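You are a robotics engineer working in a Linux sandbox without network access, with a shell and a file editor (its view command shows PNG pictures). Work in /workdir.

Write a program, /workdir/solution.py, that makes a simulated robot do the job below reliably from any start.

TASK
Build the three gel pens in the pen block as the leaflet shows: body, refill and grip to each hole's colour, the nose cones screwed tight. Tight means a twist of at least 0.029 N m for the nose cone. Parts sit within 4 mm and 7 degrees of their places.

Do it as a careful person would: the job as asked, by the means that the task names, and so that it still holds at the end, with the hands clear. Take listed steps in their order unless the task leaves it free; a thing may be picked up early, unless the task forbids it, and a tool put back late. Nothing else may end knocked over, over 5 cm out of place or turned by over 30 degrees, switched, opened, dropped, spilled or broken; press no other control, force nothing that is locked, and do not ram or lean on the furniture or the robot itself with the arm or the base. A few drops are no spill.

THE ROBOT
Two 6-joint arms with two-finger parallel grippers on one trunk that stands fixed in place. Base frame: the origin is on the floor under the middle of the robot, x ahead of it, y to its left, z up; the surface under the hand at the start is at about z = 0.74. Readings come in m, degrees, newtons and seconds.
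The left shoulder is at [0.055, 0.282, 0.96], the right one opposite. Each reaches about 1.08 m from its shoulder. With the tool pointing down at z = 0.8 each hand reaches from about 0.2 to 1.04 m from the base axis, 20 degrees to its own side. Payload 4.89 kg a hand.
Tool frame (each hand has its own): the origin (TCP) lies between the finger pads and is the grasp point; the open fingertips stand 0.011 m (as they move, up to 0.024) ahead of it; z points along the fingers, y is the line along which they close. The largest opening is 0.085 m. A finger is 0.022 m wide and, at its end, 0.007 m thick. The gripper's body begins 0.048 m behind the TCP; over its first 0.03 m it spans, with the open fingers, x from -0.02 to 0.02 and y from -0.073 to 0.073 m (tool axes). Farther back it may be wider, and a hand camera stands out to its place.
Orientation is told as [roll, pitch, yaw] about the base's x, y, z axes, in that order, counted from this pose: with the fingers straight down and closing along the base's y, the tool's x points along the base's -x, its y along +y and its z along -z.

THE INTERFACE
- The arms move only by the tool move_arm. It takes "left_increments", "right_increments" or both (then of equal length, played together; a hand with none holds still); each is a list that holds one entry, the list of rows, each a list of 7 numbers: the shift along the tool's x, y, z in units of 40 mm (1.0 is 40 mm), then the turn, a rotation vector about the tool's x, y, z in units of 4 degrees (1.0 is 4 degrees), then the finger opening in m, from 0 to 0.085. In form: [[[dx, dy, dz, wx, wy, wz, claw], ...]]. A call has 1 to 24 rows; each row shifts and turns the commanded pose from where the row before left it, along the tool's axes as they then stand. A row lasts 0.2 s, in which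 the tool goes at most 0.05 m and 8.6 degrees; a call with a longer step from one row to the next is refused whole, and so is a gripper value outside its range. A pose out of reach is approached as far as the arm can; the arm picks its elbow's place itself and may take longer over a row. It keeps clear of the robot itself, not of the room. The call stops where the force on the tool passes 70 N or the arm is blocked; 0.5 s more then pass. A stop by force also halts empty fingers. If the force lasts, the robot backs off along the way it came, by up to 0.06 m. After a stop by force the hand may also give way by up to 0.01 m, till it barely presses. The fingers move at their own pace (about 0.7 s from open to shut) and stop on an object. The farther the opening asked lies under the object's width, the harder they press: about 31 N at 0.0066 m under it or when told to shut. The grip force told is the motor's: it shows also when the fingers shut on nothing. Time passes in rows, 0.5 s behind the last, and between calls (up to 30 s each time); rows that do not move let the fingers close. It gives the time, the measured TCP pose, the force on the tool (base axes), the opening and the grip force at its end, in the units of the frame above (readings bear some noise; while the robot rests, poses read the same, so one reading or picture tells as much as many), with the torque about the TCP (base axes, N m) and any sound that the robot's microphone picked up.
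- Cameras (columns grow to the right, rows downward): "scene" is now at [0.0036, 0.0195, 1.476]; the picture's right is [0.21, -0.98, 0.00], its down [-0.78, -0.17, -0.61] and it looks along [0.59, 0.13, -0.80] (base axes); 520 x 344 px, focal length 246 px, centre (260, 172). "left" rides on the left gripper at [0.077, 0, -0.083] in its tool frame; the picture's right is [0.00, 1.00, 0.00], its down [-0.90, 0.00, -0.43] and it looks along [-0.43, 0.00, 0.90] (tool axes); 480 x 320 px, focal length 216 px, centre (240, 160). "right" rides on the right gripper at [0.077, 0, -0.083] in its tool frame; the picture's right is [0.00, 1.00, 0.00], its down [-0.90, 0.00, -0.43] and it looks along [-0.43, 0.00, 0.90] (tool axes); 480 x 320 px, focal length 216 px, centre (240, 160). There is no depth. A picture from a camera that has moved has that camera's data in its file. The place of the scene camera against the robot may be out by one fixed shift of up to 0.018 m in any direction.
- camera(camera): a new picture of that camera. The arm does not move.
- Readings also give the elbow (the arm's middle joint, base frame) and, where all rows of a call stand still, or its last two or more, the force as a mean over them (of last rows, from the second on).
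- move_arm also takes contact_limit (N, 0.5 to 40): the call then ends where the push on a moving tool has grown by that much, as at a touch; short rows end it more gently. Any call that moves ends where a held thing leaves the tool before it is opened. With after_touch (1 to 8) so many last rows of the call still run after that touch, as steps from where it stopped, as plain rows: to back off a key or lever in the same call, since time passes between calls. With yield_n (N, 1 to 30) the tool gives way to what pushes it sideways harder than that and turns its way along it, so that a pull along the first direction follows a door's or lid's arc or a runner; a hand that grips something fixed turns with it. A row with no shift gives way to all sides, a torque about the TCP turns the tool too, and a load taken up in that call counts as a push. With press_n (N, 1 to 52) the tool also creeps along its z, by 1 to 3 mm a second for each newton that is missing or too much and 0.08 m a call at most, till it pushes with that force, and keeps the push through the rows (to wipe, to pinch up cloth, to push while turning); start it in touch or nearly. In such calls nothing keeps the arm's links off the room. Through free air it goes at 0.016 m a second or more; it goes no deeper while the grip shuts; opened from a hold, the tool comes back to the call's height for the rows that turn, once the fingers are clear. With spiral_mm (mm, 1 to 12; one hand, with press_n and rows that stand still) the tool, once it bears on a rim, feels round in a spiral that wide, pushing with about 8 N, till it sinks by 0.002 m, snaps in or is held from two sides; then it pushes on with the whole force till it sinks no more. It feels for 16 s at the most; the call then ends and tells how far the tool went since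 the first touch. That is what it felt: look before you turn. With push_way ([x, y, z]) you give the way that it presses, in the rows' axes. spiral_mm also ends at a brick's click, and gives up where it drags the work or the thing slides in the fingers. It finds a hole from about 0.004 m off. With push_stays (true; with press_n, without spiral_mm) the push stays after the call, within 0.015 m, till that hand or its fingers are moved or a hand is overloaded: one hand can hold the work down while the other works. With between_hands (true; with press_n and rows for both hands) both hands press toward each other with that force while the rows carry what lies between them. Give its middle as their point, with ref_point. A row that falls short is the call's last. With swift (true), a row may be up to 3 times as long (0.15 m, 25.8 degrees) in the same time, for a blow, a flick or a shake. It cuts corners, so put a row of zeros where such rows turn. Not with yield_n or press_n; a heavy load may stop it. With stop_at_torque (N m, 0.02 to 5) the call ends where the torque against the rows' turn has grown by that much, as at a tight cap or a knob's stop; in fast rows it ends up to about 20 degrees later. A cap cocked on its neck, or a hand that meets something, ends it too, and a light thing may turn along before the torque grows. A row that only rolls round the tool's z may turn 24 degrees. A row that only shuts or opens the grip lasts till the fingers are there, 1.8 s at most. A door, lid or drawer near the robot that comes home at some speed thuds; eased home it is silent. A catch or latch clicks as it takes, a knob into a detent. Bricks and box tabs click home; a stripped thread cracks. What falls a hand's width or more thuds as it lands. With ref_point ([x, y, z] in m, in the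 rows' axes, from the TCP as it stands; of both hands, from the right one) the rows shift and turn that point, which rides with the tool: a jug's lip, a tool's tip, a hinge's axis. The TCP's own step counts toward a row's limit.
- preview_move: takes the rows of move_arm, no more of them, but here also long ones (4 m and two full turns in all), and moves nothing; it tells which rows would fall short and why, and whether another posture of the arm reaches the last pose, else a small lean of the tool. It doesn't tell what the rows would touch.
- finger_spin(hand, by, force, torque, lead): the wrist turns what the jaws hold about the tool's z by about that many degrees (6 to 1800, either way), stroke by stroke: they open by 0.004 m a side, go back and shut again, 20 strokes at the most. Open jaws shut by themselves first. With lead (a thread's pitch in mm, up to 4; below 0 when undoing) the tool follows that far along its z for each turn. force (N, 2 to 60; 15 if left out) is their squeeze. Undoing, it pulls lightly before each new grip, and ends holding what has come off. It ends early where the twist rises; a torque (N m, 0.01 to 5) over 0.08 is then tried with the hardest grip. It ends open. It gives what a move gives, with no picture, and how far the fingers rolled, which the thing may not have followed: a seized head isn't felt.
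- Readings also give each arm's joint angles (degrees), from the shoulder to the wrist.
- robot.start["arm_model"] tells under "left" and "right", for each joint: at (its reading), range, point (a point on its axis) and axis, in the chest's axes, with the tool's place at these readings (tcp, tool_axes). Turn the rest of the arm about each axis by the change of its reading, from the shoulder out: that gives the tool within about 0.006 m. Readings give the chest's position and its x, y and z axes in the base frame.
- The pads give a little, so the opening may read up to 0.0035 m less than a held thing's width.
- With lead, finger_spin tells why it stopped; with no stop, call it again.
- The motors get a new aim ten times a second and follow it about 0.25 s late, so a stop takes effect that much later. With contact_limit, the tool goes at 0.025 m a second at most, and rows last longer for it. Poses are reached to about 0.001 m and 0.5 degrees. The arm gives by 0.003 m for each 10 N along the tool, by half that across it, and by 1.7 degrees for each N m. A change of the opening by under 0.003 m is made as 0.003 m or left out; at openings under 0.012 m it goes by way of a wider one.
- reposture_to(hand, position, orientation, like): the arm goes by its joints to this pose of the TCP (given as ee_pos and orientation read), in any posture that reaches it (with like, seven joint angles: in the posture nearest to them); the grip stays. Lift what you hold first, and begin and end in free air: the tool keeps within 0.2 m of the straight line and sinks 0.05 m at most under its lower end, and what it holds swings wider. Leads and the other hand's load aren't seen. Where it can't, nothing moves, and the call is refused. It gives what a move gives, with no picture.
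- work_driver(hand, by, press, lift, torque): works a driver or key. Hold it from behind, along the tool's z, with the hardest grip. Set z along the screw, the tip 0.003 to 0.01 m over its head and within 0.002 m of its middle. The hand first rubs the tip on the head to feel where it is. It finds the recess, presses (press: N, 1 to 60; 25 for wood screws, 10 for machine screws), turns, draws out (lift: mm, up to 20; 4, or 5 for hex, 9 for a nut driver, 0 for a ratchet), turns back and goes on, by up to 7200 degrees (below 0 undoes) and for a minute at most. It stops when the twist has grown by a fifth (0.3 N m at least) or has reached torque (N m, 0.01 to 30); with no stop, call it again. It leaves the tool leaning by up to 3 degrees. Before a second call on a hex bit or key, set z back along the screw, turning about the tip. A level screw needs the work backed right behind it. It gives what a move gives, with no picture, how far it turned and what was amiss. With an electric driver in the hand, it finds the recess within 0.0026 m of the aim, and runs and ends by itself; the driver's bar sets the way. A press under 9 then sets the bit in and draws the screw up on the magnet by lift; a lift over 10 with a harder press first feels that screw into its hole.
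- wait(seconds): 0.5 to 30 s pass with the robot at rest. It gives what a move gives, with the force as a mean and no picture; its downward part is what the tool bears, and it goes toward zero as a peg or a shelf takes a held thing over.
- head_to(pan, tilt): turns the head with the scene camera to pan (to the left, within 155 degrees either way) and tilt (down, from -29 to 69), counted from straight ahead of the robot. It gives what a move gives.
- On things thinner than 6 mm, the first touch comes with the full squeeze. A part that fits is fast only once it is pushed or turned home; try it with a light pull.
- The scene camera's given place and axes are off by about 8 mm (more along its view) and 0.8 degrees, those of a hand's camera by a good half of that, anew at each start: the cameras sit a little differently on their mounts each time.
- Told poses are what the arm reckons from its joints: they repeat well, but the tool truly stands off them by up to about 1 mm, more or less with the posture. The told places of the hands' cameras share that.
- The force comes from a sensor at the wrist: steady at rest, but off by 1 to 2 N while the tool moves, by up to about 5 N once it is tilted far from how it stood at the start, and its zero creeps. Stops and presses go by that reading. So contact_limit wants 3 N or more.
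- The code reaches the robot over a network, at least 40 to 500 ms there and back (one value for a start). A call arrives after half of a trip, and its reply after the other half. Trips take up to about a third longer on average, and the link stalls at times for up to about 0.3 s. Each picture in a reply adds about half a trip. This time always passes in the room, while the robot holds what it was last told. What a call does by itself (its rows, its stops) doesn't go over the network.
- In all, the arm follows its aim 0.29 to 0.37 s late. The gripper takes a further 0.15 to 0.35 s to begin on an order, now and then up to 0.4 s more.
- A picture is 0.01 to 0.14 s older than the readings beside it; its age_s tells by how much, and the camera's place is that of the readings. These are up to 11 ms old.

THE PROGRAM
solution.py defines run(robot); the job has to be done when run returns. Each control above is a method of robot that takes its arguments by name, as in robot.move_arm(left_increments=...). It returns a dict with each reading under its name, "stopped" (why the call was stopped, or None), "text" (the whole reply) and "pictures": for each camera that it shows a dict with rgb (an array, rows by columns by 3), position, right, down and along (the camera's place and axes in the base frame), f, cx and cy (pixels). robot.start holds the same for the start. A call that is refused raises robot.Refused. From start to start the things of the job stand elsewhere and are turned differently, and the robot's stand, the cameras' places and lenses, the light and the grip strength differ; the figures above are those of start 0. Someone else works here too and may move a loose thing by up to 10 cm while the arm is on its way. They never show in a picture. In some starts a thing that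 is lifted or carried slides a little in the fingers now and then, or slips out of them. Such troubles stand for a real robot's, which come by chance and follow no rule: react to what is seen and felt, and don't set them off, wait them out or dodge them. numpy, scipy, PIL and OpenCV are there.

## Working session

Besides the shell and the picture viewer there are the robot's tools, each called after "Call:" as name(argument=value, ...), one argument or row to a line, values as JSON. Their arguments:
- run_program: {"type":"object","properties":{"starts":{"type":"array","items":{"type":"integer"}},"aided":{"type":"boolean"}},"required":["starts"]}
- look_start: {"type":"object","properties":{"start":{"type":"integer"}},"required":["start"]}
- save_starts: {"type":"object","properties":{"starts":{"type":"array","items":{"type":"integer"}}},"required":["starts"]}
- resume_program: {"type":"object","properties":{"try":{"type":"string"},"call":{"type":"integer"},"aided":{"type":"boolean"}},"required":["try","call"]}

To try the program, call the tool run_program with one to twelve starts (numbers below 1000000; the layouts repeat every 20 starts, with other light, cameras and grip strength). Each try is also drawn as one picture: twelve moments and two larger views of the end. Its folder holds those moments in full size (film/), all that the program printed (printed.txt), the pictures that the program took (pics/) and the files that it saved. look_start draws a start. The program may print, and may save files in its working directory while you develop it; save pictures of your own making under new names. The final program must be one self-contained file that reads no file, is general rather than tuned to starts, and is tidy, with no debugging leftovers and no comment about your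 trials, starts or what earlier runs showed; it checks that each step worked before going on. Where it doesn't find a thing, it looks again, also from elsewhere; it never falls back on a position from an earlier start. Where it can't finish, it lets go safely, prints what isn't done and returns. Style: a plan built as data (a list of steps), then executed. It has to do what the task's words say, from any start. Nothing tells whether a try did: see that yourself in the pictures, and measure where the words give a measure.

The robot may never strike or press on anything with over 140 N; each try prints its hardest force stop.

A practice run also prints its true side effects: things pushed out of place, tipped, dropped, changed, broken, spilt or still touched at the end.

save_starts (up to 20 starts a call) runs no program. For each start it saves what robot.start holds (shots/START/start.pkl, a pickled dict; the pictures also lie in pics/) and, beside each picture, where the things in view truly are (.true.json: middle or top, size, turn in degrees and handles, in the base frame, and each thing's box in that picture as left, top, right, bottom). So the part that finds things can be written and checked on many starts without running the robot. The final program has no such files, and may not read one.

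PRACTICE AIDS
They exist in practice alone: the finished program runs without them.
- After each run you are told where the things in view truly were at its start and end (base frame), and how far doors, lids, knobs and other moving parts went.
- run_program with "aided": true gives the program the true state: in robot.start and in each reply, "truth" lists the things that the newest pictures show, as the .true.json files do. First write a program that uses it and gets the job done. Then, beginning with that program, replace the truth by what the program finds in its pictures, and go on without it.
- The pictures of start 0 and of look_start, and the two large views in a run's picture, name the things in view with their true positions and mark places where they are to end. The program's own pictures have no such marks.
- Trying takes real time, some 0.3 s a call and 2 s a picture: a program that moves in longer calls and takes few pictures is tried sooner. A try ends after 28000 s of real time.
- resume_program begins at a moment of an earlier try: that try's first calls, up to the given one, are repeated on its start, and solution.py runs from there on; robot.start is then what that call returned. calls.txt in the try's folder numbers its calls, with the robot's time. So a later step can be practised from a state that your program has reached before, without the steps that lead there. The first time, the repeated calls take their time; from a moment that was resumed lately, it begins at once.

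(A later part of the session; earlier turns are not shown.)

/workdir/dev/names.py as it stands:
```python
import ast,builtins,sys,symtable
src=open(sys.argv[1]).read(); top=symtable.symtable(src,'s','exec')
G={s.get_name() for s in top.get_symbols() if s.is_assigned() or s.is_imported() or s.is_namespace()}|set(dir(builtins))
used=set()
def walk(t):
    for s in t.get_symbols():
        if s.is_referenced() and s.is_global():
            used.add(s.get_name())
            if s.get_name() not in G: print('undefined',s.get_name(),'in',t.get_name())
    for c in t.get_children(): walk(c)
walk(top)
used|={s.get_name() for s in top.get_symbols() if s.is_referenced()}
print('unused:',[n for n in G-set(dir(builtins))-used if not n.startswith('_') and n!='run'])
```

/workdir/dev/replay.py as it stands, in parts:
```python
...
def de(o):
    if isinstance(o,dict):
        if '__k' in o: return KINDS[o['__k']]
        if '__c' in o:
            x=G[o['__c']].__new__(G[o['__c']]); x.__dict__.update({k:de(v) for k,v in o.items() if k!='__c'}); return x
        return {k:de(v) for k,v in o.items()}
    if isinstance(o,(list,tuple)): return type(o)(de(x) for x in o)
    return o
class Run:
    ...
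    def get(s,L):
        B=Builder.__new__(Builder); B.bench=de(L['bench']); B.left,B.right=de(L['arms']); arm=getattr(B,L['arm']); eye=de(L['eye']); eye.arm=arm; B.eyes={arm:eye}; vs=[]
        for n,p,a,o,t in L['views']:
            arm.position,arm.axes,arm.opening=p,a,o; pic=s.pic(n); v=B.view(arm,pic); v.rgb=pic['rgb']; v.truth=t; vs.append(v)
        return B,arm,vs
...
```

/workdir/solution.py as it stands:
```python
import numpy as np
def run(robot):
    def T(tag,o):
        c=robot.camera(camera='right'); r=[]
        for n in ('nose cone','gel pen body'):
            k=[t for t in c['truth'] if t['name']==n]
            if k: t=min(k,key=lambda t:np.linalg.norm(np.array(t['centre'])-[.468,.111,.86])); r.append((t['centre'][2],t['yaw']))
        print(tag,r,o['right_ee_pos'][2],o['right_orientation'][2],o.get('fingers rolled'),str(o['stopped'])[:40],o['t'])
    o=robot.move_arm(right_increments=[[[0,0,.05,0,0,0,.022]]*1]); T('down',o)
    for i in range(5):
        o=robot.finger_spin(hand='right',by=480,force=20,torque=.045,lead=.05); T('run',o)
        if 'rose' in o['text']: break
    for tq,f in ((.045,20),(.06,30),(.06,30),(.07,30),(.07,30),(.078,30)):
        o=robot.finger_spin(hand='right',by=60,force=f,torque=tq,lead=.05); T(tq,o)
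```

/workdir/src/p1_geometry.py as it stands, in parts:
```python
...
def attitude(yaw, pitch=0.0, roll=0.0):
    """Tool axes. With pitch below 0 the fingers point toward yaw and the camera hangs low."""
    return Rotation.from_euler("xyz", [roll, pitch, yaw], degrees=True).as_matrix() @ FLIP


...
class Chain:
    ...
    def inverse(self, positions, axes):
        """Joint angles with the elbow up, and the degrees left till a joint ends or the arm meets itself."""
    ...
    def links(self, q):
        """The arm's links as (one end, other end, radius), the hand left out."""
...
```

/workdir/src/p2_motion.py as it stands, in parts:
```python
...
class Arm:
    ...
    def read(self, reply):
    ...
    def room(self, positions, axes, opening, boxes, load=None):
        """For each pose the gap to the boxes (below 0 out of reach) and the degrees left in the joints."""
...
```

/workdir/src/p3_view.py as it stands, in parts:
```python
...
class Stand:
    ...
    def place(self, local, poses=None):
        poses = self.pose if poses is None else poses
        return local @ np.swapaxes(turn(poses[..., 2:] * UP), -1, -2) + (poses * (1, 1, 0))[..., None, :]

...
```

View /workdir/view/a.png

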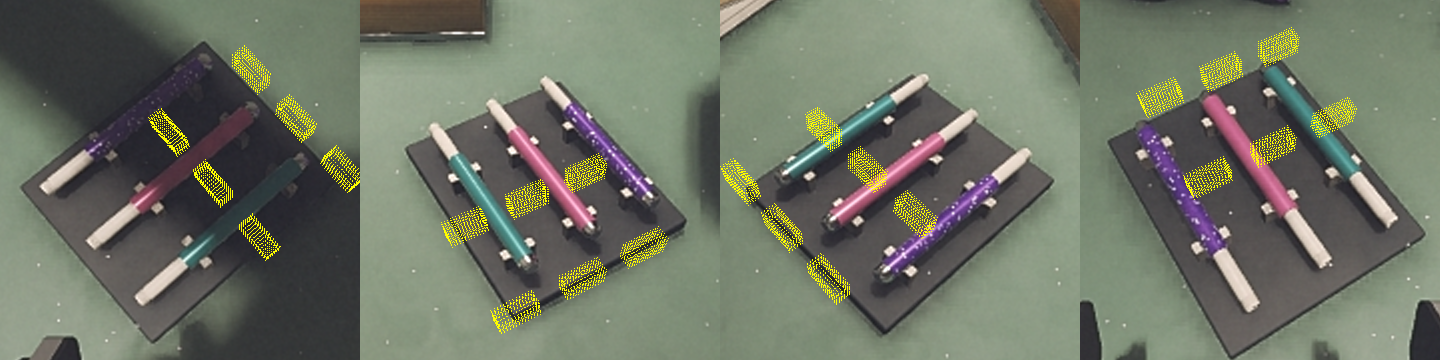

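```bash
cd /workdir; export OMP_NUM_THREADS=1 OPENBLAS_NUM_THREADS=1; grep -h "of reach" runs/024_start*/log.txt | cut -c1-260; cat > /tmp/d8.py <<'E'
exec(open('/workdir/dev/replay.py').read())
R=Run('024_start5'); L=[L for L in R.looks if L['n']<=772][-1]; B,arm,vs=R.get(L); K=B.bench; arm=B.right
p=np.array([.3994,-.1024,.7929]); a=attitude(61,-58)
for dz in (.013,0,-.02):
    q,sp=arm.chain.inverse((p+dz*UP)[None],a[None]); print(np.degrees(q),sp,[round(arm.room((p+dz*UP)[None],a[None],.022,[b])[0][0],3) for b in K.room])
for l in arm.chain.links(q): print(l[0]*1000,l[1]*1000,l[2])
for s in range(8):
    R=Run(f'024_start{s}'); K=de(R.looks[-1]['bench']); K0=de(R.looks[0]['bench']); T={}
    for L in R.looks[:12]:
        for v in L['views']:
            for t in v[4]: T[t['name']]=t
    t=T.get('gel pen leaflet')
    def e(st): return (st.place(np.array([[.092,0,0]]))[0]-t['centre'])[:2]*1000,round(np.degrees(st.pose[2])-t['yaw']-90)
    print(s,t and (e(K0.leaflet),e(K.leaflet)),[ (getattr(K0,n).pose[:2]-T[m]['centre'][:2])*1000 for n,m in (('block','pen block'),('rest','pen rest'),('board','pen parts board'))])
E
python /tmp/d8.py
```

```text
[775 p161 2234s]    move_arm right [ 399.4 -102.4  792.9] op=0.0224 F=[1.0, 1.9, -0.6] Mz=0.05 stop=None ["t of reach, approached as far as the arm can: row 4 (row 4: the arm would meet the robot's body; short by 0.004 m and 0.0 degrees)"]
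[[  1.   51.2 154.  243.9  42.7 -42.5]] [5.] [np.float64(0.015), np.float64(0.05), np.float64(0.05), np.float64(0.05), np.float64(0.05)]
[[  1.   54.7 153.1 246.5  42.7 -42.5]] [5.9] [np.float64(0.002), np.float64(0.05), np.float64(0.05), np.float64(0.05), np.float64(0.05)]
[[  1.   59.8 151.4 249.9  42.7 -42.5]] [7.6] [np.float64(-0.018), np.float64(0.05), np.float64(0.05), np.float64(0.05), np.float64(0.05)]
[[  57.7 -282.1  960. ]] [[ 424.7 -268.6 1174. ]] 0.068
[[ 424.5 -256.6 1174. ]] [[ 427.2 -406.6 1174. ]] 0.068
[[ 427.2 -406.6 1174. ]] [[ 224.1 -410.2  838.7]] 0.05
[[ 224.6 -440.2  838.7]] [[ 221.4 -258.2  838.8]] 0.05
[[ 202.3 -283.5  823.1]] [[ 299.9 -281.8  901.2]] 0.048
[[ 289.6 -300.4  914.4]] [[ 337.7 -213.6  852.4]] 0.046
0 ((array([12.1, -8.5]), 1), (array([7.2, 9. ]), -3)) [array([65.8, 13.1]), array([18.8, -2.9]), array([ 15.5, -11.9])]
1 ((array([-11.1,  -2.6]), 1), (array([-2.7,  0.4]), 0)) [array([-6.3, -0.7]), array([-4.7, -4.1]), array([-2.2, -1.2])]
2 ((array([ -3. , -10.6]), 0), (array([-1.1,  0.5]), 0)) [array([ -0.4, -10.2]), array([ -2.5, -14.1]), array([  2. , -12.9])]
3 ((array([-6.4, -6.6]), -1), (array([-2.1, -0.7]), 0)) [array([-2.9, -5.6]), array([ 2.3, -5.5]), array([-1.6, -3.3])]
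4 ((array([-14.3,  -3.7]), 0), (array([-1.9, -1.2]), 0)) [array([-7.5, -3.4]), array([-0.8, -4.4]), array([-8.4, -1.1])]
5 ((array([26., 11.]), -1), (array([-3.2, -6.1]), 0)) [array([28.6, 20.2]), array([28.8, 27.7]), array([28.2, 12.1])]
6 ((array([4.7, 6.8]), 0), (array([-2.7, -2. ]), 0)) [array([9.6, 7. ]), array([5.6, 9.6]), array([8.3, 4.6])]
7 ((array([-7.2,  9.2]), 1), (array([-2. , -3.8]), 1)) [array([-0.4,  6. ]), array([-3.7,  3.5]), array([1.7, 6.5])]
```

```bash
cd /workdir; ls; wc -l src/*.py dev/*.py; cat dev/build.sh; cat dev/ed.py
```

```text
__pycache__
data
dev
pics
runs
shots
solution.py
src
src_v1
start0
view
   256 src/p1_geometry.py
   163 src/p2_motion.py
   308 src/p3_view.py
   341 src/p4_parts.py
   195 src/p5_choices.py
   597 src/p6_builder.py
    62 dev/base.py
    68 dev/collect.py
    89 dev/debug.py
    21 dev/e1.py
    48 dev/e10.py
    47 dev/e11.py
    41 dev/e12.py
    25 dev/e13.py
    20 dev/e14.py
    22 dev/e15.py
    30 dev/e16.py
    25 dev/e2.py
    25 dev/e3.py
    22 dev/e4.py
    22 dev/e5.py
    17 dev/e6.py
    36 dev/e7.py
    39 dev/e8.py
    16 dev/e9.py
     5 dev/ed.py
    66 dev/lib.py
    14 dev/mont.py
    13 dev/names.py
    20 dev/picks.py
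    31 dev/replay.py
    60 dev/smoke.py
    43 dev/t_cal.py
    29 dev/t_chain.py
    36 dev/t_cone.py
    57 dev/t_cone2.py
    20 dev/t_cone3.py
    11 dev/t_cone4.py
    31 dev/t_false.py
    21 dev/t_hold.py
    13 dev/t_hold2.py
    49 dev/t_parts.py
    30 dev/t_plan.py
    24 dev/t_scan.py
    29 dev/t_self.py
    21 dev/t_self2.py
    28 dev/t_stand.py
    25 dev/t_team.py
    14 dev/v1.py
    11 dev/v2.py
    46 dev/v3.py
    17 dev/v4.py
    16 dev/v5.py
    16 dev/v6.py
  3331 total
#!/bin/bash
cd /workdir; cat src/p[1-6]_*.py "$@" > solution.py; python -m py_compile solution.py && wc -l solution.py
python dev/names.py solution.py
P1,P2,P3,P4,P5,P6=[f'/workdir/src/{n}.py' for n in ('p1_geometry','p2_motion','p3_view','p4_parts','p5_choices','p6_builder')]
def sub(path, old, new, count=1):
    s=open(path).read(); assert old in s, (path, old[:70]); open(path,'w').write(s.replace(old,new,count))
def between(path, a, b, new):
    s=open(path).read(); i=s.index(a); j=len(s) if b is None else s.index(b,i+1); open(path,'w').write(s[:i]+new+s[j:])
```

```bash
cd /workdir; cat src/p6_builder.py | head -520
```

```text
# ---------------------------------------------------------------- the work

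CALIBRATION_PLACES = ((0, -0.1), (0.35, -0.25), (-0.35, -0.3), (0, 0.1), (-0.4, -0.05), (0.4, -0.05), (0, -0.35))
TIGHT, SCREW_OPENING = 0.045, 0.022


class Builder:
    """The robot's skills for this job. Each one raises Trouble where what it sees or feels is amiss."""

    def __init__(self, robot):
        self.robot, self.bench = robot, Bench()
        self.left, self.right = Arm(robot, "left"), Arm(robot, "right")
        self.eyes = {arm: Eye(arm.name, arm) for arm in (self.left, self.right)}
        self.holding = None
        self.last_seen = {}
        self.failed_grasps = []
        self.rolled = dict.fromkeys(COLOURS, 0.0)

    # ---- moving and looking

    def other(self, arm):
        return self.right if arm is self.left else self.left

    def nearer(self, point):
        return self.left if point[1] > 0.12 else self.right

    def held(self, arm):
        return arm.load.moved(arm.position, arm.axes)

    def obstacles(self, arm, but=None):
        other = self.other(arm)
        return self.bench.boxes(but) + other.shape() + (self.held(other).boxes() if other.load else [])

    def travel(self, arm, position, axes, boxes=None):
        """Goes to a pose round all that is known. Tells whether there was a way."""
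        boxes = self.obstacles(arm) if boxes is None else boxes
        legs = arm.route(position, axes, boxes, 0.018) or arm.route(position, axes, boxes, 0.008)
        for leg in legs or ():
            stopped = arm.follow(*leg)
            self.check_load(arm)
            if stopped == OUT_OF_REACH:
                return False
            if stopped:
                raise Trouble(f"the {arm.name} arm was stopped on its way: {stopped}")
        return legs is not None

    def go(self, arm, position, axes):
        if not self.travel(arm, position, axes):
            self.park(self.other(arm))
            if not self.travel(arm, position, axes):
                raise Trouble(f"there is no clear way for the {arm.name} arm")

    def park(self, arm):
        if dist(arm.aim, arm.home()[0]) > 0.01 and arm.load is None and not self.travel(arm, *arm.home()):
            arm.line(arm.aim + 0.03 * UP, speed=0.025, contact_limit=6)
            self.travel(arm, *arm.home())

    def check_load(self, arm):
        if arm.load is not None and arm.opening < arm.least_opening:
            name, self.last_seen[arm.load.kind], arm.load = arm.load.kind.name, arm.position, None
            raise Trouble(f"the {name} slipped out of the {arm.name} hand")

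    def view(self, arm, picture=None):
        picture = picture or self.robot.camera(camera=arm.name)["pictures"][arm.name]
        shape = arm.shape()
        return View(picture, self.eyes[arm], shape[1:2] + shape[4:-6])

    def look(self, arm, marks, count, distance, slant=(0, 45), places=((0, -0.2),)):
        """Takes pictures of some points from as many different sides."""
        if arm.claw < WIDE:
            self.open_wide(arm)
        marks = marks if np.ndim(marks) == 2 else marks + np.vstack([0.007 * circle(4), 0.004 * UP])
        blockers = self.bench.blockers() + self.other(arm).shape()
        views, used = [], []
        for place in (places * count)[:count]:
            for stretch in (1, 1.25, 1.6):
                positions, axes, sights, costs = viewpoints(arm, marks, distance * stretch, place, slant, self.obstacles(arm), blockers)
                if len(costs) > 8:
                    break
            if not len(costs):
                continue
            costs = costs + 0.06 * np.abs(arm.chain.inverse(positions, axes)[0] - arm.q).sum(1)
            for sight in used:
                costs = costs + 1.5 * ramp(np.degrees(np.arccos(np.clip(sights @ sight, -1, 1))), 55, 0) ** 2
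            for best in np.argsort(costs)[:4]:
                if self.travel(arm, positions[best], axes[best]):
                    used.append(sights[best])
                    views.append(self.view(arm))
                    break
        if len(views) < min(count, 2):
            raise Trouble(f"the {arm.name} camera finds no place to look from")
        return views

    def open_wide(self, arm):
        if arm.room(arm.aim[None], arm.aim_axes[None], WIDE, self.obstacles(arm))[0][0] < 0.004:
            if not self.travel(arm, arm.aim + 0.08 * UP, arm.aim_axes):
                self.park(arm)
        arm.set_claw(WIDE)

    # ---- finding things

    def lay_out(self):
        """Finds the stands in the head's picture, with the arms out of the way."""
        for arm in (self.left, self.right):
            if self.eyes[arm].grey is None:
                self.view(arm, self.robot.start["pictures"][arm.name])
            if not self.travel(arm, *arm.home(), self.bench.room + self.other(arm).shape()):
                raise Trouble("the arms cannot get out of the way")
        pan, tilt = self.robot.start["head pan, tilt"]
        for aside in (0, 20, -20):
            if aside:
                self.robot.head_to(pan=pan + aside, tilt=tilt - 5)
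            picture = self.robot.camera(camera="scene")["pictures"]["scene"]
            if self.bench.lay_out(View(picture, Eye("scene"), self.left.shape() + self.right.shape())):
                return
        raise Trouble("the stands are not all in view")

    def calibrate(self, side):
        """Finds how a hand's camera sits from the rings on the block. The left arm's readings set the frame."""
        arm, bench = getattr(self, side), self.bench
        block, before = bench.block, bench.block.pose
        views = self.look(arm, block.middle(), 1, 0.3, slant=(0, 25))
        if block.search(views, before, 0.12) < block.least:
            raise Trouble("the block is not where it was")
        block.pose[2] = before[2] + (block.pose[2] - before[2] + np.pi / 2) % np.pi - np.pi / 2
        views += self.look(arm, block.place(block.spots), 7, 0.22, slant=(10, 50), places=CALIBRATION_PLACES)
        block.pose = block.refined(views, block.pose)[0]
        if len(views) < 5 or block.fit_rings(views, calibrate=True) > 0.4:
            self.eyes[arm].lens = np.zeros(6)
            raise Trouble("the pictures of the block do not agree")
        shift = at_height(block.pose - before, 0)
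        if arm is self.right and np.linalg.norm(shift) < 0.004:
            arm.add_bias(shift)
            block.pose = block.pose - shift
        if arm is self.left:
            bench.holes = block.holes(views)
            bench.leaflet.pose = bench.leaflet.refined(views, bench.leaflet.pose + shift * (np.linalg.norm(shift) < 0.04))[0]
        self.park(arm)

    def survey(self, middle, reach=0.17, distance=0.29):
        """Looks over a piece of the table and takes in the stands and the parts there."""
        arm = self.nearer(middle)
        self.park(self.other(arm))
        views = self.look(arm, at_height(middle, PLATE_TOP), 5, distance, slant=(0, 38))
        self.follow_stands(views, middle, reach)
        self.bench.scan(views, middle, reach)

    def follow_stands(self, views, middle, reach):
        """Refits the stands round a spot. Tells which of them have been moved."""
        bench = self.bench
        near = [stand for stand in (bench.board, bench.rest, bench.block) if flat_dist(stand.pose, middle) < min(reach + 0.08, 0.14)]
        return [stand for stand in near if bench.follow(stand, views) > 0.008]

    def take_stock(self, name):
        stand = getattr(self.bench, name)
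        self.survey(stand.middle(), 0.17 if name == "board" else 0.09)
        self.park(self.nearer(stand.pose))

    def candidates(self, kind, colour):
        """The known loose parts that would do, those with the most room round them first."""
        bench = self.bench
        parts = [part for part in bench.loose if part.kind is kind and part.colour in (colour, None)]
        return sorted(parts, key=lambda part: -clearance(part.balls()[None] + (0, 0, 0.006, 0), bench.boxes(part)[1:])[0])

    def search(self, kind, colour):
        """Looks for a part that is not known to lie anywhere: where it was, round the stands, then all over."""
        bench = self.bench
        home = bench.rest if kind is BODY else bench.board
        places = [(self.last_seen[kind], 0.17)] if kind in self.last_seen else []
        places += [(home.middle(), 0.17), (bench.block.middle(), 0.17)]
        places += [(spot, 0.07) for spot in bench.board.place(lattice((-0.045, 0.045), (0.08,), TABLE))]
        places += [(spot, 0.17) for spot in lattice((0.42, 0.62), (0.05, -0.17, 0.27, -0.39, 0.49), TABLE)]
        for middle, reach in places:
            self.survey(middle, reach, 0.29 if reach > 0.1 else 0.22)
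            if self.candidates(kind, colour):
                return
        raise Lost(f"no {kind.name} is to be found")

    def locate(self, kind, colour):
        """Finds a part and measures it from close by."""
        for _ in range(4):
            if not self.candidates(kind, colour):
                self.search(kind, colour)
            known = self.candidates(kind, colour)[0]
            arm, middle = self.nearer(known.centre), known.centre
            self.last_seen[kind] = middle
            self.park(self.other(arm))
            views = self.look(arm, middle, 6 if kind is CONE else 3, 0.2, slant=(0, 48) if kind is not REFILL else (25, 60))
            for stand in self.follow_stands(views, middle, 0.04):
                self.survey(stand.middle())
                break
            else:
                self.bench.scan(views, middle, 0.04)
                for part in self.candidates(kind, colour):
                    if dist(part.centre, middle) < 0.012:
                        return part
        raise Trouble(f"the {kind.name} keeps escaping a close look")

    # ---- picking up and putting down

    def untried(self, grasps):
        """The grasps, with those marked down that are like one that has failed."""
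        for grasp, (position, axes) in product(grasps, self.failed_grasps):
            if dist(grasp.position, position) < 0.006 and np.abs(np.diag(grasp.axes.T @ axes))[1:].min() > 0.95:
                grasp.merit -= 0.8
        return grasps

    def team_for(self, part, colour):
        """The best arm and grasp with which a part can go straight onto its pen, and their merit, or None."""
        by_lean, best = {}, None
        for grasp in sorted(self.untried(pen_grasps(part)), key=lambda grasp: -grasp.merit):
            by_lean.setdefault(tuple(np.round(grasp.load.axis, 2)), []).append(grasp)
        first = self.nearer(part.centre)
        for arm in (first, self.other(first)):
            other = self.other(arm)
            holds = self.holds_for(other, colour, part)
            boxes = self.bench.boxes(part) + other.shape(*other.home(), WIDE)
            for grasps in by_lean.values():
                grasp = best_grasp(arm, grasps, boxes, 0.0004, best[2] if best else -np.inf)
                team = grasp and self.seating(arm, grasp.load, colour, holds, part)
                if team and (best is None or grasp.merit + min(team.merit - 1, 0) > best[2]):
                    best = arm, grasp, grasp.merit + min(team.merit - 1, 0)
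            if best is not None and best[2] > part.kind.good_grasp:
                break
        return best

    def pick(self, arm, part, grasp, least_opening):
        """Takes a part and lifts it clear."""
        self.park(self.other(arm))
        top = part.centre[2] + abs(part.axis[2]) * part.kind.half
        lift = max(0.04, top - grasp.position[2] + 0.04) * UP
        arm.set_claw(grasp.opening)
        self.go(arm, grasp.position + lift, grasp.axes)
        self.failed_grasps.append((grasp.position, grasp.axes))
        stopped = (arm.line(grasp.position + 0.012 * UP, speed=0.02, contact_limit=4)
                   or arm.line(grasp.position, speed=0.008, contact_limit=4))
        if stopped and arm.position[2] > grasp.position[2] + 0.002:
            arm.line(arm.aim + lift, speed=0.04)
            raise Trouble(f"the fingers met something on the way to the {part.kind.name}")
        if stopped:
            arm.line(arm.aim + 0.001 * UP)
        arm.set_claw(part.kind.claw)
        if arm.opening < least_opening:
            arm.set_claw(grasp.opening)
            arm.line(arm.aim + lift, speed=0.04)
            raise Trouble(f"the fingers closed beside the {part.kind.name}")
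        self.bench.forget(part)
        off = arm.axes.T @ (grasp.position - arm.position) * (1, 0, 1)
        arm.load, arm.least_opening = replace(grasp.load, centre=grasp.load.centre + off), least_opening
        arm.line(arm.aim + (0.055 if part.kind is REFILL else 0.04) * UP, speed=0.03)
        self.check_load(arm)
        self.failed_grasps.pop()

    def put_aside(self, arm):
        """Lays what the arm holds on a bare piece of the table."""
        bench, load = self.bench, arm.load
        boxes = self.obstacles(arm)
        room = clearance(np.column_stack([bench.bare, np.zeros(len(bench.bare))])[:, None], boxes[1:], 0.12)
        wish = np.array([0.46, np.clip(arm.position[1], -0.1, 0.3), TABLE])
        spots = bench.bare[np.argsort(np.linalg.norm(bench.bare - wish, axis=1) - 3 * room)[:12:4]]
        tilts = sorted((attitude(0, pitch) for pitch in range(-65, 66, 5)),
                       key=lambda tilt: abs(angle_between(tilt @ load.axis, UP) - load.kind.lying_tilt) - 20 * -tilt[2, 2])
        if load.kind.half < 0.03 and arm.axes[2, 2] < -0.5:
            tilts = [arm.axes] + tilts
        for tilt, spot in product(tilts[:3], spots):
            axes = np.array([yawed(yaw) @ tilt for yaw in range(0, 360, 20)])
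            positions = spot - (axes @ load.centre) * (1, 1, 0)
            part, pads = load.moved(positions[0], axes[0]), hand_balls(arm.opening)
            lowest = min(gap_below(load.kind, np.concatenate([part.centre, part.axis])[None], [])[0],
                         (pads[:, :3] @ tilt[2] - pads[:, 3]).min() - 0.0005)
            positions = positions - (lowest - 0.0005) * UP
            merits = ease(*arm.room(positions + 0.03 * UP, axes, arm.opening + 0.012, boxes, load))
            retakes = np.array([attitude(bearing(-axis), -45) for axis in axes @ load.axis])
            merits += ease(*arm.room(spot + 0.012 * UP - 0.03 * retakes[:, :, 2], retakes, 0.026, boxes[1:])).clip(0)
            for best in np.argsort(-merits)[:2]:
                if merits[best] > 1.5 and self.travel(arm, positions[best] + 0.03 * UP, axes[best]):
                    return self.set_down(arm, positions[best])
        raise Trouble(f"there is no place to put the {load.kind.name} down")

    def set_down(self, arm, position):
        """Lowers a part till it touches, and leaves it there."""
        if arm.line(position + 0.008 * UP, speed=0.02, contact_limit=4) or arm.line(position, speed=0.008, contact_limit=3):
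            arm.line(arm.aim + 0.001 * UP)
        part, arm.load = self.held(arm), None
        self.bench.loose.append(replace(part, leaning=False))
        arm.set_claw(max(arm.opening, 2 * max(part.kind.radii)) + 0.012)
        arm.line(arm.aim + 0.05 * UP, speed=0.04)

    def fetch(self, kind, colour):
        """Gets a part into a hand, by way of the bare table where it leans or is hemmed in."""
        for moves in range(4):
            part = self.locate(kind, colour)
            team = None if part.leaning and kind is CONE and moves < 2 else self.team_for(part, colour)
            in_the_open = clearance(part.balls()[None], self.bench.boxes(part)[1:])[0] > 0.04
            if team and (team[2] > kind.good_grasp or moves > 1 or (in_the_open and moves)):
                self.pick(team[0], part, team[1], kind.least_opening)
                return team[0]
            arm = self.nearer(part.centre)
            grasp = best_grasp(arm, self.untried(any_grasps(part)), self.obstacles(arm, part), -0.002)
            if grasp is None:
                raise Trouble(f"the {kind.name} cannot be reached")
            self.pick(arm, part, grasp, min(kind.least_opening, kind.claw + 0.003))
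            self.put_aside(arm)
        raise Trouble(f"the {kind.name} does not come to lie well")

    # ---- at the block

    def holds_for(self, helper, colour, but=None):
        return clear_holds(helper, side_holds(self.bench.seat(BODY, colour)), self.bench.boxes(but, colour))

    def seating(self, worker, load, colour, holds, but=None):
        """The best teamwork for putting a part on its pen, or None. A body needs no helping hand."""
        seat, best = self.bench.seat(load.kind, colour), None
        for axes, merit in seatings(worker, load, seat, self.bench.boxes(but, colour)):
            if load.kind is BODY:
                return Teamwork(axes, [], merit)
            if not holds or best is not None and merit + min(holds[0][2] - 1.3, 0) < best.merit + 0.1:
                break
            sweep = [box for bottom in (deepest(load), hover_height(load.kind))
                     for box in worker.shape(tool_position(load, axes, seat, bottom), axes, 0.026)]
            left = clear_holds(self.other(worker), holds, sweep)
            if left and (best is None or merit + min(left[0][2] - 1.3, 0) > best.merit):
                best = Teamwork(axes, left, merit + min(left[0][2] - 1.3, 0))
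        return best

    def sight_pen(self, arm, colour, count, part=None):
        """Measures the block and the pen's body anew, in pictures that also show a held part. Gives the pictures."""
        bench = self.bench
        for _ in range(3):
            marks = bench.seat(BODY, colour).point(np.array([[-0.03], [0.03], [0.07]]))
            if part is not None:
                marks = np.vstack([marks[:2], part.point(-part.kind.half * np.array([[1], [0.6]]))])
            views = self.look(arm, marks, count, 0.2, slant=(40, 72), places=((0, -0.15),))
            if bench.follow(bench.block, views) < 0.01:
                break
        if BODY in bench.built[colour]:
            hole = bench.block.place(bench.block.spots)[bench.holes[colour]]
            upright = np.concatenate([at_height(hole, BODY.seat), UP])
            body = fit_part(bench.seat(BODY, colour), views, self.blockers(arm), cost=staying(upright, (0.003, 0.003, 0.001), 0.05))
            if body.score < 0.4 * BODY.least:
                raise Trouble(f"the {colour} body is not seen in its hole")
            bench.bodies[colour] = replace(body, centre=body.point((BODY.seat - body.centre[2]) / body.axis[2]))
        return views

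    def blockers(self, arm):
        other = self.other(arm)
        return self.bench.blockers() + [box for box in other.shape()[:-6] if box.round == 0]

    def hold(self, helper, holds):
        """The helper closes round the pen's body, in a good pose that is near."""
        helper.set_claw(HOLD_OPENING)
        positions, turns, merits = columns(holds)
        merits = np.minimum(merits, 1.6) - 0.08 * np.abs(helper.chain.inverse(positions, turns)[0] - helper.q).sum(1)
        for best in np.argsort(-merits)[:9:4]:
            position, axes = positions[best], turns[best]
            if self.travel(helper, position - HOLD_APPROACH * axes[:, 2], axes):
                break
        else:
            raise Trouble("there is no clear way to the pen for the helping hand")
        self.holding = helper
        if helper.line(position, speed=0.025, contact_limit=4):
            raise Trouble("the helping hand met something on its way to the pen")
        helper.set_claw(0.0)
        if helper.opening < BODY.least_opening:
            raise Trouble("the helping hand closed beside the pen")

    def let_go(self):
        helper, self.holding = self.holding, None
        if helper is not None:
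            helper.set_claw(HOLD_OPENING)
            helper.line(helper.aim - HOLD_APPROACH * helper.aim_axes[:, 2], speed=0.05)

    def line_up(self, worker, colour):
        """Brings the held part over its place, as the other hand's camera sees both. Gives the helper's holds."""
        bench, helper, kind = self.bench, self.other(worker), worker.load.kind
        for looks in range(4):
            team = self.seating(worker, worker.load, colour, [] if kind is BODY else self.holds_for(helper, colour))
            if team is None:
                raise Trouble(f"the {kind.name} cannot be put on as it lies in the hand")
            position = tool_position(worker.load, team.axes, bench.seat(kind, colour), hover_height(kind))
            if looks and dist(position, worker.position) < 0.012 and np.trace(team.axes.T @ worker.axes) > 2.97:
                worker.line(position, team.axes, speed=0.02)
                return team.holds
            self.go(worker, position, team.axes)
            part = self.held(worker)
            views = self.sight_pen(helper, colour, 3, part)
            pads = worker.position + 0.012 * worker.axes[:, 2], worker.axes
            seen = fit_held(part, pads, views, self.blockers(helper))
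            if kind.dyed and seen.score > kind.least / 2:
                load = seen.moved(-worker.axes.T @ worker.position, worker.axes.T)
                worker.load = replace(load, axis=unit(load.axis * (1, 0, 1)))
        raise Trouble(f"the {kind.name} cannot be lined up")

    def insert(self, worker, colour):
        """Lowers the held part into its place; where it meets a rim, the hand feels round for the way in."""
        load, axes = worker.load, worker.aim_axes
        kind, seat = load.kind, self.bench.seat(load.kind, colour)
        rim, floor = rim_height(kind), deepest(load)

        def bottom():
            self.check_load(worker)
            return self.held(worker).point(-kind.half)[2]

        held_in = False
        if (worker.line(tool_position(load, axes, seat, rim + 0.005), speed=0.02, contact_limit=3)
                or worker.line(tool_position(load, axes, seat, rim - 0.009), speed=0.008, contact_limit=3)):
            reply = worker.play([[0.0] * 6 + [worker.claw]] * 2, press_n=kind.push, spiral_mm=4,
                                push_way=list(map(float, worker.axes.T @ -seat.axis)))
            worker.rest_here(reply)
            held_in = "sank" in (reply["stopped"] or "")
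        if floor + 0.003 < bottom() < rim - 0.004:
            worker.line(worker.aim + (floor + 0.001 - bottom()) * seat.axis, speed=0.02, contact_limit=kind.push + 2)
        if bottom() > min(floor + 0.006, rim + (0.002 if held_in else -0.001)):
            raise Trouble(f"the {kind.name} does not go in")
        worker.line(worker.aim + 0.0008 * UP)

    def put_on(self, worker, colour):
        """Puts the held part on its pen and lets go of it."""
        kind = worker.load.kind
        for tries_left in (2, 1, 0):
            try:
                holds = self.line_up(worker, colour)
                if holds:
                    self.hold(self.other(worker), holds)
                self.insert(worker, colour)
                break
            except Trouble as trouble:
                if worker.load is None or not tries_left:
                    raise
                print(f"Trying again: {trouble}")
                self.back_off()
        worker.load = None
        worker.set_claw(2 * max(kind.radii) + 0.01)
        worker.line(at_height(worker.aim, max(worker.aim[2] + 0.04, NECK_TOP + 0.06)), speed=0.04)
        self.bench.built[colour].append(kind)
        self.last_seen[kind] = self.bench.seat(kind, colour).centre
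        self.let_go()

    def mount(self, kind, colour):
        """Puts one part on the pen of this colour and checks that it sits."""
        arm = self.nearer(self.bench.block.pose)
        if kind not in self.bench.built[colour]:
            worker = self.fetch(kind, colour)
            self.put_on(worker, colour)
            arm = self.other(worker)
        self.confirm(arm, kind, colour)

    def confirm(self, arm, kind, colour):
        """Checks in pictures that a part sits in its pen."""
        bench = self.bench
        views = self.sight_pen(arm, colour, count=2)
        seat = bench.seat(kind, colour)
        if kind is GRIP or kind is CONE:
            pose = np.concatenate([seat.centre, seat.axis])
            return fit_part(seat, views, self.blockers(arm), cost=staying(pose, (0.002, 0.002, 0.008), 0.05))

    def twist(self, worker):
        """The torque that the wrist bears against screwing, as a mean."""
        total = 0.0
        for _ in range(4):
            worker.read(self.robot.wait(seconds=0.5))
            total -= worker.moment @ worker.axes[:, 2]
        return total / 4

    def tighten(self, worker):
        """Gives the nose cone one firm stroke. Tells the twist that it then stands."""
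        worker.set_claw(0.0)
        if worker.opening < CONE.least_opening:
            raise Trouble("the fingers find no nose cone to turn")
        worker.follow([worker.aim] * 8, worker.aim_axes @ turn(np.radians(np.arange(3, 25, 3))[:, None] * UP))
        strained = self.twist(worker)
        worker.set_claw(SCREW_OPENING)
        return strained - self.twist(worker)

    def screw(self, colour):
        """Screws the nose cone tight from above while the other hand holds the body."""
        teams = {arm: self.screwing(arm, colour) for arm in (self.right, self.left)}
        worker = max(teams, key=lambda arm: teams[arm].merit if teams[arm] else -9)
        helper, team = self.other(worker), teams[worker]
        for looks in range(4):
            if team is None:
                raise Trouble("the nose cone cannot be reached from above")
            position, axes = screwing_position(self.bench.seat(BODY, colour)), team.axes
            if looks and dist(position + 0.03 * UP, worker.position) < 0.01:
                break
            worker.set_claw(SCREW_OPENING)
            self.go(worker, position + 0.03 * UP, axes)
            self.sight_pen(helper, colour, count=2)
            team = self.screwing(worker, colour)
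        self.hold(helper, team.holds)
        worker.line(position + 0.03 * UP, axes)
        if worker.line(position, speed=0.015, contact_limit=4):
            raise Trouble("the fingers met the nose cone's tip")
        for _ in range(6):
            lead = 0.5 if self.rolled[colour] < 1000 else 0.05
            reply = self.robot.finger_spin(hand=worker.name, by=360, force=20, torque=TIGHT, lead=lead)
            worker.rest_here(reply)
            worker.claw = worker.opening
            self.rolled[colour] += abs(reply["fingers rolled"])
            if "rose" in reply["text"] and self.tighten(worker) >= TIGHT:
                break
        else:
            raise Trouble("the nose cone does not come tight")
        self.back_off()
        self.confirm(helper, CONE, colour)

    def screwing(self, worker, colour):
        """The teamwork for turning a nose cone from above, with the wrist in the middle of its range, or None."""
        body = self.bench.seat(BODY, colour)
        axes = turn(np.cross(UP, body.axis)) @ np.array([attitude(yaw) for yaw in range(-180, 180, 30)])
        positions = np.tile(screwing_position(body), (len(axes), 1))
        rolls = np.abs(worker.chain.inverse(positions, axes)[0][:, 5])
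        swing = rolls < np.radians(105)
        boxes = self.bench.boxes(but_pen=colour)
        merit = min(ease(*worker.room(positions[swing] + lift * UP, axes[swing], SCREW_OPENING, boxes)).min() for lift in (0, 0.03))
        sweep = [box for turned in axes[swing] for box in worker.shape(positions[0], turned, SCREW_OPENING)]
        holds = clear_holds(self.other(worker), self.holds_for(self.other(worker), colour), sweep)
        return Teamwork(axes[np.argmin(rolls)], holds, min(merit, holds[0][2])) if holds and merit > 0 else None
```

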